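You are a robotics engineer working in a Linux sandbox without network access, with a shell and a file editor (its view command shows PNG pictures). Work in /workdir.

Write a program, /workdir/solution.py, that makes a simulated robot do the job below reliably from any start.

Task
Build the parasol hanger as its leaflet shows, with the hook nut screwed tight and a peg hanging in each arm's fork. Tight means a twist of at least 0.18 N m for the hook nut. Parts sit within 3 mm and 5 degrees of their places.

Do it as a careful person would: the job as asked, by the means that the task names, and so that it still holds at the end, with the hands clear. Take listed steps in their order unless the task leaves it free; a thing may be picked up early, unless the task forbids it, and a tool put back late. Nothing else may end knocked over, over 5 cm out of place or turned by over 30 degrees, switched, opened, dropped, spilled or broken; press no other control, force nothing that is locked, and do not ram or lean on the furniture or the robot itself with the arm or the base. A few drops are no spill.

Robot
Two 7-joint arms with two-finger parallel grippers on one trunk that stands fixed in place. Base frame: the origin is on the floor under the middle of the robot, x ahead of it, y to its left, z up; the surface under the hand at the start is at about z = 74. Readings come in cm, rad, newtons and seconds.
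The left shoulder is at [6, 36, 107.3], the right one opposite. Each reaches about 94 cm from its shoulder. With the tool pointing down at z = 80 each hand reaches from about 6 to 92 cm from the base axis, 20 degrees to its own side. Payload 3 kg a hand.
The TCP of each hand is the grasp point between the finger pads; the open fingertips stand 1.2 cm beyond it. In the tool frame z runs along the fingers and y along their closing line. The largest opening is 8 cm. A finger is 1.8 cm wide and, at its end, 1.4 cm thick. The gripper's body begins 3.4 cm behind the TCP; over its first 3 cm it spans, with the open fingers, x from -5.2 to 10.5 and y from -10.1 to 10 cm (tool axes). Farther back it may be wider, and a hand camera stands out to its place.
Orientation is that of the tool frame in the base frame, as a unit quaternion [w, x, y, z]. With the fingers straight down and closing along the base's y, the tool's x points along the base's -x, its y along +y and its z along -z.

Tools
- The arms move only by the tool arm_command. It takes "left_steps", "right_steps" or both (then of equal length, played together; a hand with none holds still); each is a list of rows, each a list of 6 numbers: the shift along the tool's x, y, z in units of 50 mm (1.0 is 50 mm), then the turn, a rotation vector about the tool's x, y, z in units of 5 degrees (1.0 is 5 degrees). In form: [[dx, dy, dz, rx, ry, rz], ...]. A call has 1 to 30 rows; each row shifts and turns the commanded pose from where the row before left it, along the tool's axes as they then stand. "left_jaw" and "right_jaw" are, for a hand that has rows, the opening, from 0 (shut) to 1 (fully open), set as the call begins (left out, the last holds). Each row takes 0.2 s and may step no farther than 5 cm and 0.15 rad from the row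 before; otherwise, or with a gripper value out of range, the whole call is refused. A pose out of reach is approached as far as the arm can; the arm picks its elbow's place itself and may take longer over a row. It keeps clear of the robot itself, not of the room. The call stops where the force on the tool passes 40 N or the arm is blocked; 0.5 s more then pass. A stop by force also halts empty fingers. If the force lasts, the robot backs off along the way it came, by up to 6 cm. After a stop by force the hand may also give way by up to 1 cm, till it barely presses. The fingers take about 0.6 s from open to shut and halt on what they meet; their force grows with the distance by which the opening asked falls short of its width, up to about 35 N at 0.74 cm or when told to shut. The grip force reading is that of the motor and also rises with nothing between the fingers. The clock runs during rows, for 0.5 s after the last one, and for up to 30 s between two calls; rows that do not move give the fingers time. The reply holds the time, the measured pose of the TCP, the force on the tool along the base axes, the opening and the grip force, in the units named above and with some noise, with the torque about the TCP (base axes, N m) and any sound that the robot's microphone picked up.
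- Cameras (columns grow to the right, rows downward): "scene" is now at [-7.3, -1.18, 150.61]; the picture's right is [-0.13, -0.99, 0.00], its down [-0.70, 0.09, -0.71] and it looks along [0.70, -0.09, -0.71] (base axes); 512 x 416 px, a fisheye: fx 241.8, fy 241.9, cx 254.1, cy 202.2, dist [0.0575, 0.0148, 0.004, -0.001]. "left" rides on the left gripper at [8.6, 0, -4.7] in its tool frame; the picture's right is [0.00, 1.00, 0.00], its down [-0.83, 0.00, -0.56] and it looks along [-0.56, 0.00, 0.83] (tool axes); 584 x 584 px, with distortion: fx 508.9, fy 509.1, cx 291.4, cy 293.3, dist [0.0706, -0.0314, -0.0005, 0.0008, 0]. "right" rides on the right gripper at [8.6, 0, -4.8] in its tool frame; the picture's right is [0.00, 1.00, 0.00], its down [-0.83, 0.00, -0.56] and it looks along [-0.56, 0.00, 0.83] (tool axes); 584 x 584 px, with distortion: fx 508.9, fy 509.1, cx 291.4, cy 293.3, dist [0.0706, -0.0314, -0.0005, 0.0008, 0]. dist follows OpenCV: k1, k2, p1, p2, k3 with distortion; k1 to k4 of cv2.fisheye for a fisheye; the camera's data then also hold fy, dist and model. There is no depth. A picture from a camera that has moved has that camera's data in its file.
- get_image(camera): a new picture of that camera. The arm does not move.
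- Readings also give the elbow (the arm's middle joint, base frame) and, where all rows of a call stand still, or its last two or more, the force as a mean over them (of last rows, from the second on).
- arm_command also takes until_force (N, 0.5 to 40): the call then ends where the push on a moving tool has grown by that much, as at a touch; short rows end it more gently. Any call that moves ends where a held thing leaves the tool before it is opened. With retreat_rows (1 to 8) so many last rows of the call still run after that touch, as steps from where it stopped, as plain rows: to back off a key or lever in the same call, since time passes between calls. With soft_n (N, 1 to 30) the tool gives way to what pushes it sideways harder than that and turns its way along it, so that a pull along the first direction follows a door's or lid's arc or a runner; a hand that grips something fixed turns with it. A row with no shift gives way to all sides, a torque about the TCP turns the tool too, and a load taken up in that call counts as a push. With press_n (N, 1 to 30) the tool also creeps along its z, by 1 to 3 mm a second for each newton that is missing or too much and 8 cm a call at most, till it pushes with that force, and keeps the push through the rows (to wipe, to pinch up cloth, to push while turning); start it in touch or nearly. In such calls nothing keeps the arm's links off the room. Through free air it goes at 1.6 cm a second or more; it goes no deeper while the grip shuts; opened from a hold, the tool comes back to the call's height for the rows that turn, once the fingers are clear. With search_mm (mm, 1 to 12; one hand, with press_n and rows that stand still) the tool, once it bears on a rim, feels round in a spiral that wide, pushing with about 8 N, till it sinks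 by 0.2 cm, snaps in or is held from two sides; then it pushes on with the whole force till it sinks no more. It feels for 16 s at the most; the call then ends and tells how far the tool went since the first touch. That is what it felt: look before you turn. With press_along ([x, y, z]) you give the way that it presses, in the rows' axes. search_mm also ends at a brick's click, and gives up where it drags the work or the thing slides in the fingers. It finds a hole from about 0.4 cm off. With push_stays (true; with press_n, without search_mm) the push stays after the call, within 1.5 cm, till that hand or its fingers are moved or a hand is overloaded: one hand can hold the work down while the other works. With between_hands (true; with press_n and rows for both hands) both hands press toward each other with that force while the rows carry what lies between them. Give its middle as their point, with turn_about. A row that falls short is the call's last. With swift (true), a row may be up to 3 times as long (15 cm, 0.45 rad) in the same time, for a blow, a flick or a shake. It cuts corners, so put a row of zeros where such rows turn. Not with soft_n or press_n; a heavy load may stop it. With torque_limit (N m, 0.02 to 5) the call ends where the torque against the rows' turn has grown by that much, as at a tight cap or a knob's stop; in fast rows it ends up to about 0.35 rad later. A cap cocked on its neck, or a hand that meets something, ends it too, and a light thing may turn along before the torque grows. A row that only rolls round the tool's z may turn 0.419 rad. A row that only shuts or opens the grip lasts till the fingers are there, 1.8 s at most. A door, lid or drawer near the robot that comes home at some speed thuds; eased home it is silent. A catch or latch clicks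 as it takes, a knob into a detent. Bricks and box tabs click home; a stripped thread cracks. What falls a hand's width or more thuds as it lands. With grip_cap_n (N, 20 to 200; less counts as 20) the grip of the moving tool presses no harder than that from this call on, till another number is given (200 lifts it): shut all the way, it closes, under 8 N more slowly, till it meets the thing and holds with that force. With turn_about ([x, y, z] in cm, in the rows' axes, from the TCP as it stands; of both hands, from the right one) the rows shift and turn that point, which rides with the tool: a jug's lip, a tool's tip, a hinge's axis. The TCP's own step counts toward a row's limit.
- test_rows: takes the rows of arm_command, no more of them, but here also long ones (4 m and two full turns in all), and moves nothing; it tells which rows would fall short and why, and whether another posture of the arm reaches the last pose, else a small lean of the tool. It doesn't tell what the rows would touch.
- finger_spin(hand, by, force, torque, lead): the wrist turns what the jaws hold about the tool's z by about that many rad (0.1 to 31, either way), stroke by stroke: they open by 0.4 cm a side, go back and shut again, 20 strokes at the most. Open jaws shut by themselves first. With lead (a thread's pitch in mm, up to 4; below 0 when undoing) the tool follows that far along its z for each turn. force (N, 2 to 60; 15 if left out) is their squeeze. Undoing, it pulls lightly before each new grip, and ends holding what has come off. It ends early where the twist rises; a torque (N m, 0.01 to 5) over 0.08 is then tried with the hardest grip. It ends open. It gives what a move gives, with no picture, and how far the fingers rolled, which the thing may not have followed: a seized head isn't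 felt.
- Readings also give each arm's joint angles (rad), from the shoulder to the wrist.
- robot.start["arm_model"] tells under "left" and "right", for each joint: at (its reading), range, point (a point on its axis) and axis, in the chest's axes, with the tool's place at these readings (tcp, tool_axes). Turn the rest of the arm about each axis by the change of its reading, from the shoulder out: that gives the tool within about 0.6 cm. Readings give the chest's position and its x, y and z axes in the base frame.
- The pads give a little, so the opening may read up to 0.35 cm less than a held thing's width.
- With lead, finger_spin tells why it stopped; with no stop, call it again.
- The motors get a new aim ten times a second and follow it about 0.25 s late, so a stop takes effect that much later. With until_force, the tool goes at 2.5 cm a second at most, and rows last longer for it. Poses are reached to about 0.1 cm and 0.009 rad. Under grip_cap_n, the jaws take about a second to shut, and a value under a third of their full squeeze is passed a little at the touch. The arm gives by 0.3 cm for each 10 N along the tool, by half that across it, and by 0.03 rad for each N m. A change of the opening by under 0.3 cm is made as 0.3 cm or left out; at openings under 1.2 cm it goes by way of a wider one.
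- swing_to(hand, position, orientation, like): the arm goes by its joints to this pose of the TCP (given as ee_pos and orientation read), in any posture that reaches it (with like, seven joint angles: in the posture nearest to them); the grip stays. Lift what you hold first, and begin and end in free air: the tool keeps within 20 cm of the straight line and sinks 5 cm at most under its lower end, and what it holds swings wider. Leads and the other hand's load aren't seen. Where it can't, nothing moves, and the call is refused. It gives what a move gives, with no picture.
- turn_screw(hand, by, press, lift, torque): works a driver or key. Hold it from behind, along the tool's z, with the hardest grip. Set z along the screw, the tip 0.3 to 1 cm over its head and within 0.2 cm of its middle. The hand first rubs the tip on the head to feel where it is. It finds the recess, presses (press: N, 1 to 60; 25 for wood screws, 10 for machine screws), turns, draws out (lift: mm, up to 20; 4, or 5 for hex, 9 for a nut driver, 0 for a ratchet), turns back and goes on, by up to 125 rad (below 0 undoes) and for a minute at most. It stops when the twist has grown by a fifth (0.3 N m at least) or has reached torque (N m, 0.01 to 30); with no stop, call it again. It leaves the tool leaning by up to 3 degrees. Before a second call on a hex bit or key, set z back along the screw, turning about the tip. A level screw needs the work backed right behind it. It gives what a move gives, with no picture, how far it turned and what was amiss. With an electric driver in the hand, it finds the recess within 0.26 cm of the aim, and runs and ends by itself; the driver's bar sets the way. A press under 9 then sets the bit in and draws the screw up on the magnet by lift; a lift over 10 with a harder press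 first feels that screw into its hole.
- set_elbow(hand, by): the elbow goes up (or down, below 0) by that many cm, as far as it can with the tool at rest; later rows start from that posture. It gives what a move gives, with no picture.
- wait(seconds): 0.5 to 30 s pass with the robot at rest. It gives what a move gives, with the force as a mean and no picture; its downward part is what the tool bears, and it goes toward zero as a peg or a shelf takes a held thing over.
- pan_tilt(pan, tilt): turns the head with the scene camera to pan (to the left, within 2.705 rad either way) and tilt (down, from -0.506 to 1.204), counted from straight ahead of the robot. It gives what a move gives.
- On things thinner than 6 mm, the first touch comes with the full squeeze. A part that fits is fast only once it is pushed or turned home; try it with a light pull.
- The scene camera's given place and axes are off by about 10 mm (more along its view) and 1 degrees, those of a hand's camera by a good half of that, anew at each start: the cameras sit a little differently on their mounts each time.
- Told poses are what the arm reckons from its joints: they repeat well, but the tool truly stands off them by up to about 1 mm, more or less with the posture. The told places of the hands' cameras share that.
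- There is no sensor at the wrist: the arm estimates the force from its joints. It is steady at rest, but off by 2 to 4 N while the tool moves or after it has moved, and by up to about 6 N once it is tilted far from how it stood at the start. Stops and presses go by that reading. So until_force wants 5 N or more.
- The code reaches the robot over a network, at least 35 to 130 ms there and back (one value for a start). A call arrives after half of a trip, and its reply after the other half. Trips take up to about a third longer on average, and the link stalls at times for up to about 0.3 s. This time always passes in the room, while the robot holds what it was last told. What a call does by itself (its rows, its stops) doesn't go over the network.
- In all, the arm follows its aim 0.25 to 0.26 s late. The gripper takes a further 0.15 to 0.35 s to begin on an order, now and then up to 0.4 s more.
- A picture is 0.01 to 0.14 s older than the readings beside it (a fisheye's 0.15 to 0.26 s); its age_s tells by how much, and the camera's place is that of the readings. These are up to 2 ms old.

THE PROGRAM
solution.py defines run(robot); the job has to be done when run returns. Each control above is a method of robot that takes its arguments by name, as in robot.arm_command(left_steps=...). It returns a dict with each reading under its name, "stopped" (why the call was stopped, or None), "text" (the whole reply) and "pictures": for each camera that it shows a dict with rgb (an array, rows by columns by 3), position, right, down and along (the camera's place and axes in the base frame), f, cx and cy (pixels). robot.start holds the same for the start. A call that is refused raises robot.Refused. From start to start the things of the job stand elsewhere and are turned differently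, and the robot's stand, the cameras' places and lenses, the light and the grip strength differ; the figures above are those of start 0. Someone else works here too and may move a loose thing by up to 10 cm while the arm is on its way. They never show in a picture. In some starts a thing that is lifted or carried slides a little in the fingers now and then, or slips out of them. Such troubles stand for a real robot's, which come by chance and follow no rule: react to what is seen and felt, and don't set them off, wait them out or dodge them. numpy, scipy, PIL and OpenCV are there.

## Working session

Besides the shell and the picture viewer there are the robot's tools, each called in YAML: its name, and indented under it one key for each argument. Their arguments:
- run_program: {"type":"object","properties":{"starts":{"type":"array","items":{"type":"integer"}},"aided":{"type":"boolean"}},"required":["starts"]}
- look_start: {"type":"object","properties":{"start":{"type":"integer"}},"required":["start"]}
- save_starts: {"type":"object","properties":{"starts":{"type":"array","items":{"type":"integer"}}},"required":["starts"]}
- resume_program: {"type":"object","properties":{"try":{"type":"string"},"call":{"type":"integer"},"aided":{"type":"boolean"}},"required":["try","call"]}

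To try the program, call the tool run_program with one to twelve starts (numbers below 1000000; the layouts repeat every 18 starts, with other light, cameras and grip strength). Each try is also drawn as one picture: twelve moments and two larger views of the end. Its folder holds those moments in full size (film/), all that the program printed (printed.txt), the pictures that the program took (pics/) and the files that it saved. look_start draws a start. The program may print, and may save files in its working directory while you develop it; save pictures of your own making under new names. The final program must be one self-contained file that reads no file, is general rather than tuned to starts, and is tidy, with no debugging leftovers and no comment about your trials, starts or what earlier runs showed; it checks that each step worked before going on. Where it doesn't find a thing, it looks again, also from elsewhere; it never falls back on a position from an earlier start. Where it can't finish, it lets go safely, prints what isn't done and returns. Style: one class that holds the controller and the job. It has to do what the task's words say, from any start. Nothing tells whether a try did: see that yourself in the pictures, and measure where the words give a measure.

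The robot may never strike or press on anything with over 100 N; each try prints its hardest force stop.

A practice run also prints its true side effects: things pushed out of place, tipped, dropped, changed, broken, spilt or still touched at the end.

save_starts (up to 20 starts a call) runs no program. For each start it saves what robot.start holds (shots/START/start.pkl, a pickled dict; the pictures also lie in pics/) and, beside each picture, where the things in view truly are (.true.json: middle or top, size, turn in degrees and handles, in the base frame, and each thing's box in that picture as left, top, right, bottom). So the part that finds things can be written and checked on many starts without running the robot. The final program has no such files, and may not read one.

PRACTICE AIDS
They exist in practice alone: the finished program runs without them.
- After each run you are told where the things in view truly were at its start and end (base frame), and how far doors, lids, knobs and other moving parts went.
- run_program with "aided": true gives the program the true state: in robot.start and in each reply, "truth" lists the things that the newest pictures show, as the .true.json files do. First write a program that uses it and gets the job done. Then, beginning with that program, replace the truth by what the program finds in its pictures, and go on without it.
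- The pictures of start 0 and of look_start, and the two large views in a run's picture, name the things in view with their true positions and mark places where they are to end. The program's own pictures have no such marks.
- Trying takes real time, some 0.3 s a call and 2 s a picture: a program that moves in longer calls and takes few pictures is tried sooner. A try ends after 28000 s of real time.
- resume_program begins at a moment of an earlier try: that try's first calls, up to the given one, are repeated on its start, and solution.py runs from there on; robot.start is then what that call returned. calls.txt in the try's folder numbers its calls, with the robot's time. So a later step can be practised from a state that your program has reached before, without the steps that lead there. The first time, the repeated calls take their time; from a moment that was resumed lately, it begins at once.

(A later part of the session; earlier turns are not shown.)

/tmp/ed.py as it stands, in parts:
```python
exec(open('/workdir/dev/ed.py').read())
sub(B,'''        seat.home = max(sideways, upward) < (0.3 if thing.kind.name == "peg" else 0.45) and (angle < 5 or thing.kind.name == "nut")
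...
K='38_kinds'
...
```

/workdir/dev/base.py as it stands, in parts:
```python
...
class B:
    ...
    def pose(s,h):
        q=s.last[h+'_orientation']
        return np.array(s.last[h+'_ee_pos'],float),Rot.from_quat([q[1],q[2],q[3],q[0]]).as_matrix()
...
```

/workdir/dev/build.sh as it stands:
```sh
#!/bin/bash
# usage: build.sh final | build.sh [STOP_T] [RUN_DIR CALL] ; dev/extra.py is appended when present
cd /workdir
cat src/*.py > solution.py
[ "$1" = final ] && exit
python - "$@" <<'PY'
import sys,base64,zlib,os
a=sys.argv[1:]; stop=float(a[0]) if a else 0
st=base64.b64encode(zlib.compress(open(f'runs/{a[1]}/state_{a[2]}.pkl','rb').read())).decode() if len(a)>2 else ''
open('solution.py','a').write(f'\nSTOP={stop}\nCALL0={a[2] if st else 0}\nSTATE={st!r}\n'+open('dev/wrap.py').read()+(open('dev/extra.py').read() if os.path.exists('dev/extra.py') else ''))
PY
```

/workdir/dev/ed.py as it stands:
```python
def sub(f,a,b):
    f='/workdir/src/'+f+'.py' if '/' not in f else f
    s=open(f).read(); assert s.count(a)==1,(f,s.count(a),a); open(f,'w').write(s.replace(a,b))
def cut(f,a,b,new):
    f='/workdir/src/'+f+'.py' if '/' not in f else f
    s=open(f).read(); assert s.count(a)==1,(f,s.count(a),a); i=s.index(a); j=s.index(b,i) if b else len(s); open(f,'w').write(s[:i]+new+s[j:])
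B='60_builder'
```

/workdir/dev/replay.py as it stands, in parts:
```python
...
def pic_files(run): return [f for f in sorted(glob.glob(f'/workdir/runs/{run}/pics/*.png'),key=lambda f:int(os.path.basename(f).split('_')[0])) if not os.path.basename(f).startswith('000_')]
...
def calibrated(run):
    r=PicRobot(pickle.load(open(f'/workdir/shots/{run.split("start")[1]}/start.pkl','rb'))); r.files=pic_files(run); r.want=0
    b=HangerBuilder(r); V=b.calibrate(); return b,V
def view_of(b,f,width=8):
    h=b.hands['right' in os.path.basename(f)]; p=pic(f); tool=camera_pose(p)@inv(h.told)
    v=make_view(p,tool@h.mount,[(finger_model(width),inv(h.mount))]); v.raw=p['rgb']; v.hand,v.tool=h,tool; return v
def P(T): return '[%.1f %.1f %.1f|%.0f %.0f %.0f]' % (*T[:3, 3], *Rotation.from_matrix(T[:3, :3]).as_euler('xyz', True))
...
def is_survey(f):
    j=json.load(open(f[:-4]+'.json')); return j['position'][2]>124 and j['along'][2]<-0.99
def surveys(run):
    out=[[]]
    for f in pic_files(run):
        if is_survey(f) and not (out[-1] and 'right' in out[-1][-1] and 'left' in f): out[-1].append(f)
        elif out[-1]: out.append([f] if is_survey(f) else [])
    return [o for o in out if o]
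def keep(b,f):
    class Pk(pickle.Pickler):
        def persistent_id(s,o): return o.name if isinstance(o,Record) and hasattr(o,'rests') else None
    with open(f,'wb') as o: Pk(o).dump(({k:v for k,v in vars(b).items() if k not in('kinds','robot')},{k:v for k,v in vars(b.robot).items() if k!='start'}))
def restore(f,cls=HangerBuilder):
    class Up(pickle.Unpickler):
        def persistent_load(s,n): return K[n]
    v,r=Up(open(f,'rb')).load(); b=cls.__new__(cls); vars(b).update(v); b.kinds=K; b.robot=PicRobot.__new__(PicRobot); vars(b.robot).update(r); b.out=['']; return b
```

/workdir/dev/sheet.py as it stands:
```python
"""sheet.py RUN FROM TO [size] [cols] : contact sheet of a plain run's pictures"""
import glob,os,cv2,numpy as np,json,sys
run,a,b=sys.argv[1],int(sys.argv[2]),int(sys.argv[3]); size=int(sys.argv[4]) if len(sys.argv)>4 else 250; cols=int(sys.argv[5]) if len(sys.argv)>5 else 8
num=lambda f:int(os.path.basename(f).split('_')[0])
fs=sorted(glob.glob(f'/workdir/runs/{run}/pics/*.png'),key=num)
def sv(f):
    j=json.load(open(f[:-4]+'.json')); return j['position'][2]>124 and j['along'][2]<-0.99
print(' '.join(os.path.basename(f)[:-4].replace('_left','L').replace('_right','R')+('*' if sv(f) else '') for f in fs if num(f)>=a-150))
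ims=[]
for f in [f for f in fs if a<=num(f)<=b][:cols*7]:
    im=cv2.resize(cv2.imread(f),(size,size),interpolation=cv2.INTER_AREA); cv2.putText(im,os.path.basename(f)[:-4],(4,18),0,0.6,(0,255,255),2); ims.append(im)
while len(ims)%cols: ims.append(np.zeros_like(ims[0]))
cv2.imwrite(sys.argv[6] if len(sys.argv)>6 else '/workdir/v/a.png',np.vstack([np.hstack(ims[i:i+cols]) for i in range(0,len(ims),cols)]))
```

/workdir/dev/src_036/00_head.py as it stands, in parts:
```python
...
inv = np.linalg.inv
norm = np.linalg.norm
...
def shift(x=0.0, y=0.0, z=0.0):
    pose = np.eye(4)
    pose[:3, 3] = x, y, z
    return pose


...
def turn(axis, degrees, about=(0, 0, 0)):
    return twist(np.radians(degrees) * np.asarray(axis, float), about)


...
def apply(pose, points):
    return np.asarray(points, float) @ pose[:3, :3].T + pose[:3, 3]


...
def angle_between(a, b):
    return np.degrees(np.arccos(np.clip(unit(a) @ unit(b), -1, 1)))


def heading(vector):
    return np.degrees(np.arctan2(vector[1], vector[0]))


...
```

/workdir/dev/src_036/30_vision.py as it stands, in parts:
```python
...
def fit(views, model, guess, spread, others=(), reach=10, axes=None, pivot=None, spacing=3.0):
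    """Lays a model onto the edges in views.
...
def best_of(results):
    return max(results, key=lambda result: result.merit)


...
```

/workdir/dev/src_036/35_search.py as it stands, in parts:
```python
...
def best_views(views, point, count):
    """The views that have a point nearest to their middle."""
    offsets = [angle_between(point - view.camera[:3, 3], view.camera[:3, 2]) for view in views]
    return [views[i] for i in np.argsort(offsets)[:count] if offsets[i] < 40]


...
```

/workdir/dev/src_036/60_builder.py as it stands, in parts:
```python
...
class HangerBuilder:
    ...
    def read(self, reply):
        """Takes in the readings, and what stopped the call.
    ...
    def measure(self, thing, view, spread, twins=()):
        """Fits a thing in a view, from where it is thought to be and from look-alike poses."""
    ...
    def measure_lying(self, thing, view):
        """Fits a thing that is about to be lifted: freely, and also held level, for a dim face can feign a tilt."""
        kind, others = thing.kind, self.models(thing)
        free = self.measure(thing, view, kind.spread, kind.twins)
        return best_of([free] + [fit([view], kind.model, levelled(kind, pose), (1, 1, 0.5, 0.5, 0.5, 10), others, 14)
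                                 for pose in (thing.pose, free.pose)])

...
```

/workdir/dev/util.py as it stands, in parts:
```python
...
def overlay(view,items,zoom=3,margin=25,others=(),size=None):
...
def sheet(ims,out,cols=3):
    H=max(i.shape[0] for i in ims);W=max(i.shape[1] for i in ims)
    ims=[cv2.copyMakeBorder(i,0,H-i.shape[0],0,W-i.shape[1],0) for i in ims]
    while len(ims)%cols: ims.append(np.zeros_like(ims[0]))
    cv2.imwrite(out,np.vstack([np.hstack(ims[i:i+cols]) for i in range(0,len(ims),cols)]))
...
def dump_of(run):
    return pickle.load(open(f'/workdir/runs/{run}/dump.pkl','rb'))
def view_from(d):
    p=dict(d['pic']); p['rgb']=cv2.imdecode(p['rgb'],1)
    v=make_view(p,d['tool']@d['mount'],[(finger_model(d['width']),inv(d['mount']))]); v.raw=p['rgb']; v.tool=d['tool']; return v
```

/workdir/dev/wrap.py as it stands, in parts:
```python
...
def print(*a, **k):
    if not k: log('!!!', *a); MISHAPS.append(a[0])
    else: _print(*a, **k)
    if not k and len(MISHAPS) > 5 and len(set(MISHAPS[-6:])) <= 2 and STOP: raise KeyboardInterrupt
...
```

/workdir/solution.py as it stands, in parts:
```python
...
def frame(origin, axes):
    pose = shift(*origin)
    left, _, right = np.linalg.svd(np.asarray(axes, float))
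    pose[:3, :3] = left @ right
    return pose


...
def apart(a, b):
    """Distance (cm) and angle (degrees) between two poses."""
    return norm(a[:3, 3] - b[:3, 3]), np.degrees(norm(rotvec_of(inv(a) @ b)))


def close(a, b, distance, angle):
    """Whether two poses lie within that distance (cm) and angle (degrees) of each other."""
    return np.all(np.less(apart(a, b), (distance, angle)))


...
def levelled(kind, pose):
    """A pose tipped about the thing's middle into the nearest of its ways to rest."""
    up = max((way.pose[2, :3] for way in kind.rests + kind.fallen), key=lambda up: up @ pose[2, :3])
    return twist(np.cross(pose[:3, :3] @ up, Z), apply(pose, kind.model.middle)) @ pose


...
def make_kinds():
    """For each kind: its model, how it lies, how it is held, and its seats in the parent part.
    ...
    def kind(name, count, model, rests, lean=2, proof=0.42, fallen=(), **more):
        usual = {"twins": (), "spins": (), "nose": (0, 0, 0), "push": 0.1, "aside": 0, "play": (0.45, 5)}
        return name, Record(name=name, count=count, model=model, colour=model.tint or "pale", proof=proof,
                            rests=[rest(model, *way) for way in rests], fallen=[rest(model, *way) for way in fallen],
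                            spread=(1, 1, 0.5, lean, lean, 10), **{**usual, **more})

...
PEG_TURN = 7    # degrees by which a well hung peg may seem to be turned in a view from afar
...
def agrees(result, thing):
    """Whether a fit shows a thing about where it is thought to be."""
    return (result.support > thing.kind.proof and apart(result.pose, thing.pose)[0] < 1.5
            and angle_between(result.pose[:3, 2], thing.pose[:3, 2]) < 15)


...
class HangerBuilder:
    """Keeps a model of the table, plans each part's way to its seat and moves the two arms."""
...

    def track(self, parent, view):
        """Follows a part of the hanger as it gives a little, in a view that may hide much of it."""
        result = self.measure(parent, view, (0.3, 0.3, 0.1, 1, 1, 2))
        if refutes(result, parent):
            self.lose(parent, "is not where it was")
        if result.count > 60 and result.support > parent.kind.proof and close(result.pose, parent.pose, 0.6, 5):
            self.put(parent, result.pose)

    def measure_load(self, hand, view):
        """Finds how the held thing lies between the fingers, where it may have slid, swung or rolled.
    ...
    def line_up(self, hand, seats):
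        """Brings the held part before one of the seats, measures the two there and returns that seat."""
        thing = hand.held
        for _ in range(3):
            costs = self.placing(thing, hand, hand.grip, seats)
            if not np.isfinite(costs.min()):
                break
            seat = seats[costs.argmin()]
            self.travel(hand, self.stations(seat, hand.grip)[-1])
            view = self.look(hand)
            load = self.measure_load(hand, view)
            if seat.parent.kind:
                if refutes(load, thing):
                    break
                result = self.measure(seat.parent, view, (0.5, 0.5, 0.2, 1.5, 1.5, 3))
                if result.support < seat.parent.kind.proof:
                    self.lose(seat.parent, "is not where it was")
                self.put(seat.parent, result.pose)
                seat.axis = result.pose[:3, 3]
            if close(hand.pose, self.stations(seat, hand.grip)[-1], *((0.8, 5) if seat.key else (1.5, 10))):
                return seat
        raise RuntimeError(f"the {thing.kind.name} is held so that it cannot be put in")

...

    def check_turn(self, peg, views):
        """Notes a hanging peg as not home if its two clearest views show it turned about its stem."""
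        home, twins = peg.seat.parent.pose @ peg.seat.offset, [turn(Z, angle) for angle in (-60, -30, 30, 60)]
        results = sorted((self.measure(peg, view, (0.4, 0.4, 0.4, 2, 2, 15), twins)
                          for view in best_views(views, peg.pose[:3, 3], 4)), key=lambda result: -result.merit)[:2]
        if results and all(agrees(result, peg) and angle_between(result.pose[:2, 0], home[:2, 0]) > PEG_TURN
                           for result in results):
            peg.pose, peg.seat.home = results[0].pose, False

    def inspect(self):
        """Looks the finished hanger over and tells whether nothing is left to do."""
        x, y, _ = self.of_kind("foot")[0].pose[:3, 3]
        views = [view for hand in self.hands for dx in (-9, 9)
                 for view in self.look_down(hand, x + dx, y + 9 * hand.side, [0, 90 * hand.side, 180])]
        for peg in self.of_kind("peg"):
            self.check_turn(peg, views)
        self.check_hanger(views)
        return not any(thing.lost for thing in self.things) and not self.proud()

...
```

```bash
cd /workdir && export OMP_NUM_THREADS=1 OPENBLAS_NUM_THREADS=1 && cat > /tmp/b.py <<'EOF'
exec(open('/workdir/dev/replay.py').read())
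run,x,y,yaw=A[0],*map(float,A[1:4]); close_pics=list(map(int,A[4].split(','))); insp=[list(map(int,s.split(','))) for s in A[5:]]
f=f'/tmp/b{run[-3:]}.pkl'
if os.path.exists(f): b=restore(f)
else: b,V=calibrated(run); keep(b,f)
def thing(name,pose): 
    t=Record(kind=K[name],pose=pose,seat=None,lost=False,misses=0,number=0); b.things.append(t); return t
b.things=[]
hubz=b.table+1.15+13.8
F=lambda n:glob.glob(f'/workdir/runs/{run}/pics/{n}_*.png')[0]
arms=[thing('arm',shift(x,y,hubz)@turn(Z,yaw+a)@shift(1.5,0,0.32)) for a in range(0,360,45)]
pegs=[thing('peg',a.pose@shift(12.72,0,-4.35)) for a in arms]
homes=[p.pose for p in pegs]
def rel(r,home): return 'yaw %.0f tilt %.0f nose %s sup %.2f n%d sd %.1f'%((heading(r.pose[:3,0])-heading(home[:3,0])+90)%180-90,angle_between(r.pose[:3,2],home[:3,2]),(apply(r.pose,(0,0,6))-apply(home,(0,0,6))).round(2),r.support,r.count,np.degrees(r.covariance[5,5]**.5))
ims=[]
for n in close_pics:
    v=view_of(b,F(n),3.3); i=int(np.argmin([norm(apply(h,(0,0,7))-v.tool[:3,3]) for h in homes])); arm,peg=arms[i],pegs[i]; a0=arm.pose
    r=b.measure(arm,v,(0.3,0.3,0.1,1,1,2)); arm.pose=r.pose; peg.pose=arm.pose@shift(12.72,0,-4.35)
    r=b.measure(peg,v,(0.3,0.3,0.3,3,3,8))
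    print(n,'arm',i,P(inv(a0)@arm.pose),'| peg',rel(r,peg.pose),'| lean %.0f'%angle_between(v.tool[:3,2],-Z))
    r2=b.measure_lying(peg,v); print('      lying',rel(r2,peg.pose))
    ims.append(overlay(v,[(K['peg'].model,r.pose)],others=[(K['arm'].model,arm.pose)],size=380)); arm.pose=a0; peg.pose=homes[i]
for ns in insp:
    V=[view_of(b,F(n)) for n in ns]
    for i,(p,home) in enumerate(zip(pegs,homes)):
        R=sorted([(b.measure(p,v,(0.4,0.4,0.4,2,2,15),[turn(Z,a) for a in(-60,-30,30,60)]),v) for v in best_views(V,p.pose[:3,3],4)],key=lambda r:-r[0].merit)
        print(ns[0],i,home[:2,3].round(),[(round((heading(r.pose[:3,0])-heading(home[:3,0])+180)%360-180),round(float(np.degrees(r.covariance[5,5]**.5)),1),round(float(r.support),2),r.count) for r,v in R])
sheet(ims,f'/workdir/v/{run[-3:]}.png',5)
EOF
(python /tmp/b.py 036_start217 66 11 -2 969,997,1007,1016,1025 1088,1091,1097,1101 > /tmp/o1.txt 2>&1 & python /tmp/b.py 036_start223 66 1 -2 1010,1125,1154,1164,1173 1135,1139,1145,1148 1178,1182,1188,1192 > /tmp/o2.txt 2>&1; wait); cat /tmp/o1.txt /tmp/o2.txt; python -c "
import cv2,numpy as np
a,b=cv2.imread('v/217.png'),cv2.imread('v/223.png'); W=max(a.shape[1],b.shape[1])
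cv2.imwrite('v/a.png',np.vstack([cv2.copyMakeBorder(i,0,0,0,W-i.shape[1],0) for i in(a,b)]))"; python dev/sheet.py 036_start219 1000 1330 235 8 v/b.png
```

```text
0.7206528186798096
969 arm 0 [-0.0 -0.1 0.0|-1 -1 -1] | peg yaw 0 tilt 1 nose [ 0.09 -0.02  0.03] sup 0.59 n210 sd 1.4 | lean 39
      lying yaw 0 tilt 1 nose [ 0.09 -0.02  0.04] sup 0.59 n210 sd 1.5
997 arm 7 [0.1 -0.2 0.0|-0 -0 -1] | peg yaw -2 tilt 1 nose [-0.08  0.06  0.01] sup 0.55 n250 sd 1.0 | lean 35
      lying yaw -2 tilt 1 nose [-0.08  0.06  0.  ] sup 0.56 n249 sd 1.0
1007 arm 7 [0.0 -0.0 0.0|-0 -0 -2] | peg yaw -1 tilt 1 nose [-0.11  0.11 -0.09] sup 0.66 n155 sd 1.7 | lean 19
      lying yaw -1 tilt 1 nose [-0.11  0.11 -0.09] sup 0.66 n155 sd 1.8
1016 arm 7 [-0.0 -0.0 0.0|0 -0 -2] | peg yaw -0 tilt 1 nose [-0.07  0.09 -0.06] sup 0.67 n135 sd 2.4 | lean 40
      lying yaw -1 tilt 1 nose [-0.07  0.09 -0.09] sup 0.68 n139 sd 2.5
1025 arm 7 [0.0 -0.0 0.0|0 -1 -2] | peg yaw 1 tilt 0 nose [-0.09  0.04 -0.19] sup 0.76 n157 sd 2.1 | lean 46
      lying yaw 1 tilt 0 nose [-0.09  0.04 -0.2 ] sup 0.76 n158 sd 2.1
1088 0 [80. 11.] [(3, 3.1, 0.63, 87), (-7, 3.4, 0.46, 87), (4, 6.3, 0.52, 9), (0, 15.0, 0.0, 0)]
1088 1 [76. 21.] [(2, 1.5, 0.67, 99), (-1, 1.7, 0.6, 92), (-5, 4.7, 0.57, 48), (-1, 2.6, 0.57, 43)]
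1088 2 [66. 25.] [(7, 2.7, 0.61, 91), (-4, 2.9, 0.59, 93), (6, 5.8, 0.77, 14), (-1, 6.6, 0.74, 9)]
1088 3 [56. 21.] [(0, 1.6, 0.64, 113), (-6, 2.2, 0.6, 70), (4, 9.9, 0.55, 44), (-1, 1.6, 0.51, 50)]
1088 4 [52. 11.] [(-1, 2.9, 0.59, 87), (3, 3.0, 0.48, 92), (0, 6.9, 0.84, 8), (0, 15.0, 0.0, 0)]
1088 5 [56.  1.] [(-2, 1.5, 0.73, 102), (1, 1.4, 0.73, 81), (0, 1.6, 0.86, 49), (-5, 7.9, 0.57, 46)]
1088 6 [66. -3.] [(-3, 2.8, 0.56, 92), (3, 3.5, 0.5, 87), (4, 7.3, 0.8, 8), (0, 15.0, 0.0, 0)]
1088 7 [76.  1.] [(1, 1.4, 0.85, 65), (-3, 1.9, 0.62, 117), (10, 7.2, 0.41, 48), (0, 15.0, 0.0, 0)]
0.7231857776641846
1010 arm 0 [-0.0 0.1 0.1|0 -1 0] | peg yaw 0 tilt 1 nose [ 0.05  0.06 -0.02] sup 0.67 n212 sd 1.1 | lean 21
      lying yaw 0 tilt 1 nose [ 0.05  0.06 -0.02] sup 0.67 n211 sd 1.1
1125 arm 1 [0.2 0.0 0.0|-0 -1 0] | peg yaw -0 tilt 0 nose [ 0.1   0.04 -0.16] sup 0.64 n160 sd 1.6 | lean 41
      lying yaw -0 tilt 0 nose [ 0.09  0.03 -0.17] sup 0.64 n164 sd 1.6
1154 arm 0 [0.2 0.1 0.1|0 -0 0] | peg yaw 0 tilt 0 nose [ 0.03  0.05 -0.07] sup 0.63 n163 sd 1.5 | lean 20
      lying yaw 0 tilt 0 nose [ 0.03  0.05 -0.06] sup 0.63 n162 sd 1.6
1164 arm 0 [0.0 -0.0 0.0|0 -0 1] | peg yaw 0 tilt 1 nose [ 0.03  0.05 -0.08] sup 0.69 n141 sd 1.8 | lean 21
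      lying yaw 0 tilt 1 nose [ 0.03  0.05 -0.08] sup 0.69 n143 sd 1.8
1173 arm 0 [0.0 -0.0 0.0|0 -0 1] | peg yaw -0 tilt 0 nose [-0.08  0.06 -0.09] sup 0.62 n155 sd 1.8 | lean 21
      lying yaw 0 tilt 0 nose [-0.08  0.06 -0.1 ] sup 0.62 n155 sd 1.8
1135 0 [80.  1.] [(7, 3.0, 0.59, 90), (-8, 3.7, 0.57, 80), (0, 15.0, 0.0, 0), (0, 15.0, 0.0, 0)]
1135 1 [76. 11.] [(-1, 1.6, 0.69, 107), (3, 1.4, 0.75, 75), (2, 6.3, 0.62, 46), (2, 5.3, 0.57, 41)]
1135 2 [66. 15.] [(-6, 2.8, 0.65, 86), (7, 3.7, 0.6, 88), (2, 6.5, 0.83, 8), (0, 15.0, 0.0, 0)]
1135 3 [56. 11.] [(-1, 1.6, 0.66, 118), (1, 1.6, 0.77, 63), (2, 8.6, 0.56, 45), (-1, 1.9, 0.51, 59)]
1135 4 [52.  1.] [(-1, 3.1, 0.62, 85), (3, 3.2, 0.57, 84), (1, 6.4, 0.89, 6), (0, 15.0, 0.0, 0)]
1135 5 [56. -9.] [(1, 1.4, 0.79, 101), (0, 1.6, 0.71, 96), (1, 1.3, 0.73, 68), (-3, 8.3, 0.6, 43)]
1135 6 [ 66. -13.] [(-7, 3.3, 0.62, 88), (2, 2.7, 0.59, 93), (2, 6.5, 0.83, 10), (-4, 6.4, 0.76, 8)]
1135 7 [76. -9.] [(2, 1.6, 0.69, 72), (11, 2.4, 0.53, 113), (15, 3.2, 0.39, 52), (0, 15.0, 0.0, 0)]
1178 0 [80.  1.] [(-7, 4.2, 0.56, 79), (8, 3.2, 0.53, 96), (0, 15.0, 0.0, 0), (0, 15.0, 0.0, 0)]
1178 1 [76. 11.] [(0, 1.5, 0.71, 105), (2, 1.4, 0.74, 75), (-2, 4.0, 0.61, 49), (2, 8.0, 0.56, 44)]
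1178 2 [66. 15.] [(-2, 3.0, 0.6, 92), (2, 6.7, 0.78, 8), (-4, 2.5, 0.4, 82), (0, 8.3, 0.6, 6)]
1178 3 [56. 11.] [(-1, 1.6, 0.67, 117), (2, 1.8, 0.74, 66), (3, 9.1, 0.62, 43), (-2, 1.5, 0.68, 41)]
1178 4 [52.  1.] [(-2, 2.8, 0.64, 94), (4, 3.1, 0.57, 85), (2, 7.2, 0.89, 7), (0, 15.0, 0.0, 0)]
1178 5 [56. -9.] [(2, 1.4, 0.74, 101), (0, 1.5, 0.74, 97), (1, 2.3, 0.7, 70), (-1, 8.1, 0.69, 47)]
1178 6 [ 66. -13.] [(3, 3.1, 0.58, 89), (-5, 3.0, 0.57, 91), (2, 5.7, 0.68, 9), (0, 15.0, 0.0, 0)]
1178 7 [76. -9.] [(-1, 1.5, 0.64, 81), (7, 2.3, 0.57, 105), (-24, 6.5, 0.44, 50), (0, 15.0, 0.0, 0)]
865R 870L 887L 894L 902R 916R 920R 925R 933R 949L* 953L* 956L* 960L* 963L* 968R* 972R* 975R* 979R* 982R* 990R 1005R 1011R 1018R 1031R 1035R 1040R 1047R 1060R 1065L 1079L 1085L 1093R 1103R 1108R 1112R 1117R 1125R 1138R 1142R 1145R 1150R 1159L 1164L 1175L 1182L 1188L 1198L 1203R 1217R 1221R 1266R 1272R 1285R 1290R 1296R 1304R 1316R 1321R 1327R 1333R 1345R 1350R 1355R 1361R 1367R 1376R 1381R 1386R 1392R 1397R 1413R 1418R 1425R 1432R 1441R 1446R 1451R 1457R 1463R 1478R 1483R 1488R 1494R 1503R 1515R 1521R 1528R 1539R 1544R 1550R 1558L* 1562L* 1568R* 1572R*
```

View /workdir/v/a.png

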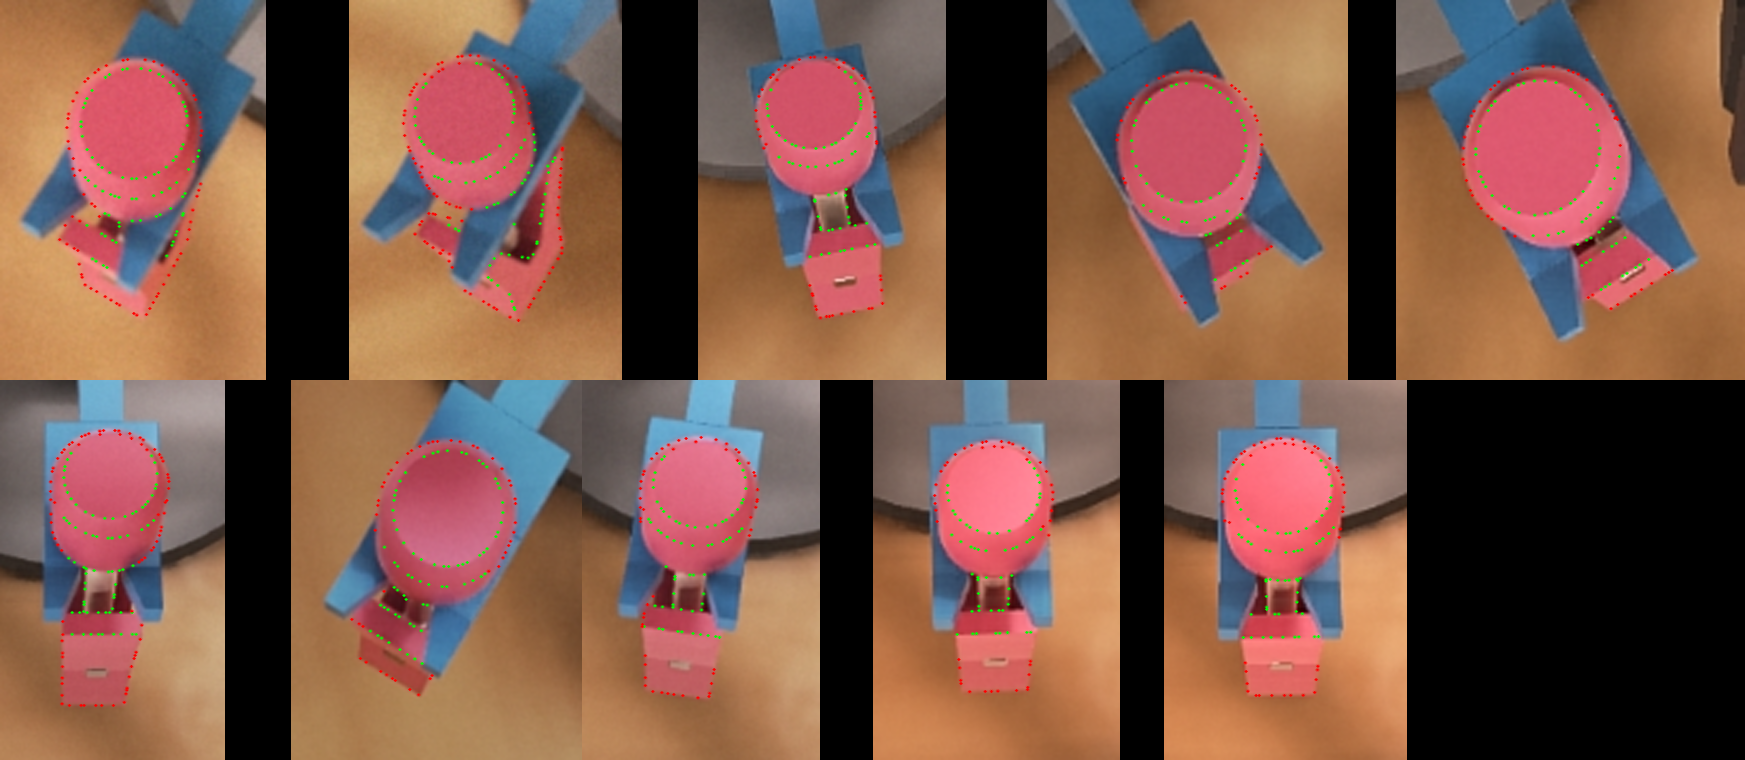

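```bash
cd /workdir && export OMP_NUM_THREADS=1 OPENBLAS_NUM_THREADS=1 && cat > /tmp/c.py <<'EOF'
exec(open('/workdir/dev/replay.py').read())
run='036_start219'
b,V=calibrated(run); keep(b,'/tmp/b219.pkl')
foot=Record(kind=K['foot'],pose=shift(71,-4,b.table),seat=None,lost=False); b.things=[foot]
for S in surveys(run):
    V=best_views([view_of(b,f) for f in S],np.array([71,-4,75.]),3)
    r=best_of(fit(V,K['foot'].model,shift(71,-4,b.table)@turn(Z,a),(1,1,0.2,0.3,0.3,10)) for a in(0,-8))
    print(os.path.basename(S[0]),P(r.pose),round(r.support,2),flush=True)
hub=Record(kind=K['hub'],pose=shift(71,-4,b.table+14.95),seat=None,lost=False)
for f in pic_files(run):
    n=int(os.path.basename(f).split('_')[0])
    if 985<n<1300 and not is_survey(f):
        v=view_of(b,f,2)
        r=best_of(fit([v],K['foot'].model,shift(71,-4,b.table)@turn(Z,a),(1,1,0.2,0.3,0.3,10),reach=14) for a in(0,-8))
        if r.count>100 and r.support>.3: print(n,P(r.pose),round(r.support,2),r.count,flush=True)
EOF
python /tmp/c.py; awk '$1>=1155 && $1<=1212' runs/036_start219/calls.txt | awk '{printf "%s:%s:%s  ", $1,$2,substr($4,1,3)} END {print ""}'
```

```text
0.658247709274292
009_left.png [71.1 -3.9 74.2|0 -0 0] 0.83
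344_left.png [71.7 -4.2 74.2|-0 0 -6] 0.62
422_left.png [71.7 -4.2 74.1|-0 -0 -5] 0.67
478_left.png [71.8 -4.2 74.0|0 -0 -4] 0.68
533_left.png [71.7 -4.2 74.2|0 0 -6] 0.67
746_left.png [71.7 -4.2 74.3|-0 0 -4] 0.56
805_left.png [71.7 -4.2 74.1|0 0 -5] 0.67
949_left.png [71.7 -4.2 74.1|0 -0 -6] 0.58
1558_left.png [71.6 -4.0 74.2|0 -0 -10] 0.52
990 [71.1 -3.7 74.0|0 -0 -11] 0.32 261
1040 [71.3 -4.2 74.3|0 -0 -6] 0.3 489
1065 [71.8 -4.3 74.1|-0 0 -6] 0.81 391
1138 [71.8 -4.2 74.2|0 -0 -7] 0.44 566
1142 [71.7 -4.2 74.3|0 -0 -6] 0.41 654
1150 [71.8 -4.2 74.2|-0 -0 -6] 0.43 582
1217 [71.8 -4.2 74.2|0 -0 -6] 0.47 435
1221 [71.6 -4.2 74.7|0 -0 -6] 0.32 520
1266 [71.7 -4.2 74.2|0 -0 -8] 0.48 474
1285 [71.5 -4.0 74.1|-0 -0 -9] 0.57 519
1290 [71.5 -4.0 74.2|-0 -0 -1] 0.47 590
1296 [71.5 -4.0 74.1|-0 -0 -8] 0.58 550
1155:2244.1:arm  1156:2245.3:arm  1157:2246.4:wai  1158:2246.5:get  1159:2250.3:arm  1160:2256.9:arm  1161:2258.7:arm  1162:2265.3:arm  1163:2266.9:arm  1164:2275.6:arm  1165:2277.3:arm  1166:2283.9:arm  1167:2285.5:arm  1168:2292.6:arm  1169:2294.0:arm  1170:2300.5:arm  1171:2302.3:arm  1172:2313.3:arm  1173:2315.1:arm  1174:2321.7:arm  1175:2323.3:arm  1176:2330.7:arm  1177:2332.2:arm  1178:2338.8:arm  1179:2340.4:arm  1180:2348.2:arm  1181:2349.6:arm  1182:2356.3:arm  1183:2357.9:arm  1184:2364.6:arm  1185:2366.2:arm  1186:2372.8:arm  1187:2374.4:arm  1188:2380.9:arm  1189:2382.5:arm  1190:2389.1:arm  1191:2390.7:arm  1192:2393.7:arm  1193:2395.3:arm  1194:2397.0:arm  1195:2398.6:arm  1196:2401.5:arm  1197:2403.2:arm  1198:2403.9:arm  1199:2405.1:arm  1200:2406.2:wai  1201:2406.3:get  1202:2407.9:wai  1203:2411.4:arm  1204:2413.4:swi  1205:2415.2:swi  1206:2416.3:wai  1207:2416.4:get  1208:2418.1:arm  1209:2420.5:arm  1210:2421.7:arm  1211:2423.3:arm  1212:2424.6:arm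  
```

View /workdir/v/b.png

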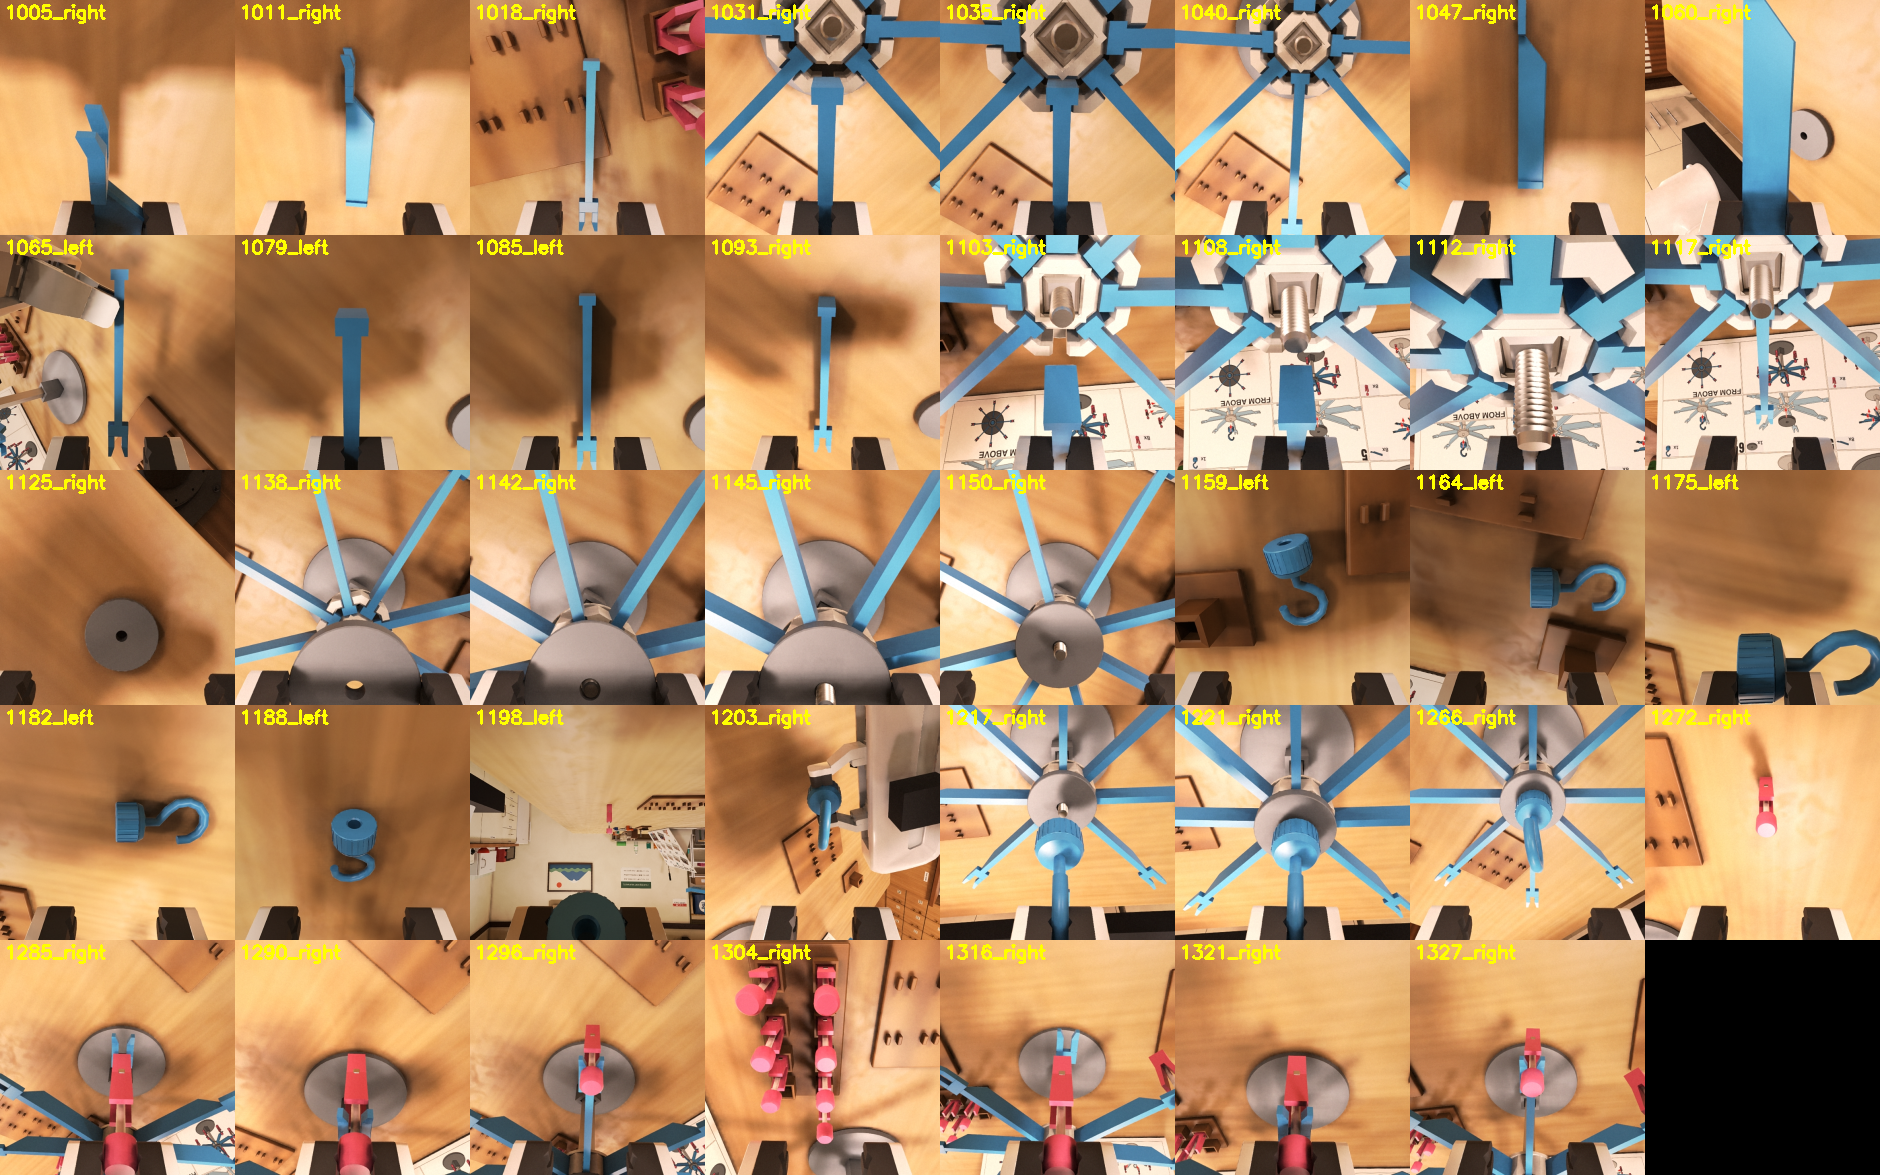

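```bash
cd /workdir && export OMP_NUM_THREADS=1 OPENBLAS_NUM_THREADS=1 && python - <<'EOF'
exec(open('dev/ed.py').read())
sub(B,'''    def track(self, parent, view):
        """Follows a part of the hanger as it gives a little, in a view that may hide much of it."""
        result = self.measure(parent, view, (0.3, 0.3, 0.1, 1, 1, 2))
''','''    def measure_parent(self, parent, view, spread):
        """Fits a part of the hanger. An arm is kept level, as the disc holds it, for its fork alone can feign a tilt."""
        if parent.kind.name == "arm":
            parent.pose, spread = levelled(parent.kind, parent.pose), (*spread[:3], 0.3, 0.3, spread[5])
        return self.measure(parent, view, spread)

    def track(self, parent, view):
        """Follows a part of the hanger as it gives a little, in a view that may hide much of it."""
        result = self.measure_parent(parent, view, (0.3, 0.3, 0.1, 1, 1, 2))
''')
sub(B,'''"""Fits a part of the hanger. An arm is kept level, as the disc holds it, for its fork alone can feign a tilt."""''','''"""Fits a part of the hanger. An arm is kept level, as the disc holds it, for its fork can feign a tilt."""''')
sub(B,'result = self.measure(seat.parent, view, (0.5, 0.5, 0.2, 1.5, 1.5, 3))','result = self.measure_parent(seat.parent, view, (0.5, 0.5, 0.2, 1.5, 1.5, 3))')
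cut(B,'    def check_turn(self, peg, views):','    def inspect(self):','''    def check_turn(self, peg, views):
        """Notes a hanging peg as not home if its two clearest views agree that it has turned about its stem."""
        home, twins = peg.seat.parent.pose @ peg.seat.offset, [turn(Z, angle) for angle in (-60, -30, 30, 60)]
        results = sorted((self.measure(peg, view, (0.4, 0.4, 0.4, 2, 2, 15), twins)
                          for view in best_views(views, peg.pose[:3, 3], 4)), key=lambda result: -result.merit)[:2]
        turns = [heading((inv(home) @ result.pose)[:3, 0]) for result in results if agrees(result, peg)]
        if len(turns) == 2 and (min(turns) > PEG_TURN or max(turns) < -PEG_TURN):
            peg.pose, peg.seat.home = results[0].pose, False

''')
EOF
dev/build.sh final; awk 'length>120' solution.py | wc -l
cat > /tmp/d.py <<'EOF'
exec(open('/workdir/dev/replay.py').read())
run='036_start217'; F=lambda n:glob.glob(f'/workdir/runs/{run}/pics/{n}_*.png')[0]
for mode in ('old','new'):
    b=restore('/tmp/b217.pkl'); b.things=[]
    def thing(name,pose): 
        t=Record(kind=K[name],pose=pose,seat=None,lost=False,misses=0,number=0); b.things.append(t); return t
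    arms=[thing('arm',shift(66,11,b.table+14.95)@turn(Z,a)@shift(1.5,0,0.32)) for a in range(0,360,45)]
    arm=arms[7]; true=shift(66,11,b.table+14.95)@turn(Z,-49)@shift(1.5,0,0.32); peg=thing('peg',np.eye(4))
    m=b.measure if mode=='old' else b.measure_parent
    for n,what in((862,'l'),(867,'l'),(872,'t'),(880,'l'),(885,'l'),(985,'l'),(990,'t'),(997,'r'),(1025,'r')):
        v=view_of(b,F(n),3.3 if what=='r' else 1.45); h=v.hand; h.pose=v.tool
        if what!='r':
            g=min(K['peg'].grips,key=lambda g:apart(frame((0,0,0),(v.tool@inv(g.pose))[:3,:3]),frame((0,0,0),true[:3,:3]))[1])
            h.held,h.grip=peg,Record(**vars(g)); peg.pose=v.tool@inv(g.pose); b.measure_load(h,v)
        else: peg.pose=arm.pose@shift(12.72,0,-4.35)
        r=m(arm,v,(0.5,0.5,0.2,1.5,1.5,3) if what=='l' else (0.3,0.3,0.1,1,1,2))
        if what=='l' or r.count>60 and r.support>arm.kind.proof and close(r.pose,arm.pose,.6,5): arm.pose=r.pose
        s=''
        if what=='r':
            peg.pose=home=arm.pose@shift(12.72,0,-4.35); q=b.measure(peg,v,(0.3,0.3,0.3,3,3,8)); s='peg off %.1f deg %s'%(apart(q.pose,home)[1],(apply(q.pose,(0,0,6))-apply(home,(0,0,6))).round(2))
        print(mode,n,what,P(inv(true)@arm.pose),'fork',apply(inv(true)@arm.pose,(12.72,0,2)).round(2),round(r.support,2),r.count,s,flush=True)
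EOF
cat > /tmp/e.py <<'EOF'
exec(open('/workdir/dev/util.py').read()); K=make_kinds()
b=HangerBuilder.__new__(HangerBuilder); b.table=74.05
rows=[]
for run in ('030_start120','030_start122','029_start97','029_start82','030_start114','029_start93'):
    d=dump_of(run)
    for f in d['fits']:
        if f['held'] or f['kind']!='arm' or tuple(f['spread']) not in((0.5,0.5,0.2,1.5,1.5,3),(0.3,0.3,0.1,1,1,2)): continue
        v=view_from(d['views'][f['views'][0]]); b.things=[Record(kind=K[n],pose=T,lost=False) for n,T in f['others']]
        r=b.measure_parent(Record(kind=K['arm'],pose=f['before']),v,f['spread'])
        dd=apply(r.pose,(12.72,0,2))-apply(f['pose'],(12.72,0,2))
        rows.append((f['support'],r.support,norm(dd[:2]),dd[2],angle_between(f['pose'][:3,2],Z),angle_between(r.pose[:3,2],Z)))
R=np.array(rows); np.set_printoptions(precision=2,suppress=True); print(len(R),'old sup, new sup, fork dxy, dz, old tilt, new tilt'); print(np.percentile(R,[0,5,50,95,100],axis=0))
EOF
(python /tmp/d.py > /tmp/o1.txt 2>&1 & python /tmp/e.py > /tmp/o2.txt 2>&1; wait); cat /tmp/o1.txt /tmp/o2.txt
```

```text
0
0.685694694519043
old 862 l [0.1 -0.0 0.3|-0 0 1] fork [12.85  0.18  2.2 ] 0.7 319 
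old 867 l [0.2 -0.2 0.3|-5 -0 1] fork [12.92  0.23  2.34] 0.72 320 
old 872 t [0.2 -0.1 0.2|-2 -0 1] fork [12.91  0.22  2.22] 0.66 151 
old 880 l [0.2 -0.3 0.2|-7 -1 1] fork [12.93  0.22  2.32] 0.7 318 
old 885 l [0.1 -0.4 0.1|-11 0 1] fork [12.84  0.21  2.1 ] 0.61 325 
old 985 l [-0.0 -0.2 0.2|-10 0 1] fork [12.69  0.39  2.14] 0.58 130 
old 990 t [-0.0 -0.2 0.2|-10 0 1] fork [12.69  0.39  2.14] 0.35 87 
old 997 r [0.1 -0.4 0.2|-10 1 1] fork [12.84  0.08  2.07] 0.4 181 peg off 9.2 deg [-0.09  0.05  0.21]
old 1025 r [-0.0 -0.1 0.2|-5 0 -0] fork [12.71  0.01  2.14] 0.75 150 peg off 4.2 deg [-0.08  0.04 -0.17]
new 862 l [0.1 -0.0 0.2|-0 0 1] fork [12.86  0.19  2.22] 0.69 320 
new 867 l [0.2 0.0 0.3|0 -0 1] fork [12.92  0.22  2.31] 0.74 393 
new 872 t [0.2 -0.1 0.3|0 0 1] fork [12.92  0.24  2.26] 0.67 146 
new 880 l [0.2 0.0 0.3|0 0 1] fork [12.93  0.21  2.31] 0.72 406 
new 885 l [0.2 0.0 0.3|-0 0 1] fork [12.91  0.25  2.3 ] 0.73 423 
new 985 l [0.0 0.0 0.3|0 -0 2] fork [12.75  0.42  2.35] 0.65 164 
new 990 t [0.0 -0.2 0.3|0 0 2] fork [12.76  0.27  2.32] 0.59 105 
new 997 r [0.1 -0.0 0.3|-0 0 1] fork [12.86  0.12  2.25] 0.61 199 peg off 2.2 deg [-0.13  0.07 -0.11]
new 1025 r [0.0 0.1 0.2|0 -0 -0] fork [12.72  0.02  2.22] 0.81 158 peg off 1.2 deg [-0.09  0.04 -0.23]
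163 old sup, new sup, fork dxy, dz, old tilt, new tilt
[[ 0.38  0.47  0.   -0.13  0.08  0.01]
 [ 0.53  0.58  0.   -0.07  0.23  0.02]
 [ 0.72  0.73  0.01 -0.01  0.71  0.07]
 [ 0.89  0.9   0.04  0.04  2.15  0.27]
 [ 0.96  0.97  0.18  0.18  8.77  0.89]]
```

```bash
cd /workdir; ls; cp -r src dev/src_037; dev/build.sh final; wc -l solution.py; python -c "import ast;ast.parse(open('solution.py').read())"; awk 'length>120' solution.py | wc -l; free -m; ps aux --sort=-%mem | head -5
```

```text
__pycache__
dev
pics
runs
shots
solution.py
src
start0
v
1993 solution.py
0
               total        used        free      shared  buff/cache   available
Mem:            3984         369        3035          13         843        3615
Swap:              0           0           0
USER       PID %CPU %MEM    VSZ   RSS TTY      STAT START   TIME COMMAND
root         1  0.5  0.3  67704 15196 ?        S<Ll Dec26   6:51 /process_api --firecracker-init --addr 0.0.0.0:2024 --max-ws-buffer-size 32768 --block-local-connections --log-vsock-port 5002 --control-vsock-port 5001 --listen-vsock-port 2024 --tcp-readiness-only --auth-required
agent    13237  0.0  0.1   7112  4200 ?        R    08:42   0:00 ps aux --sort=-%mem
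agent      447  0.0  0.0   6140  3612 ?        Ss   Dec26   0:01 bash /dev/fd/3
```

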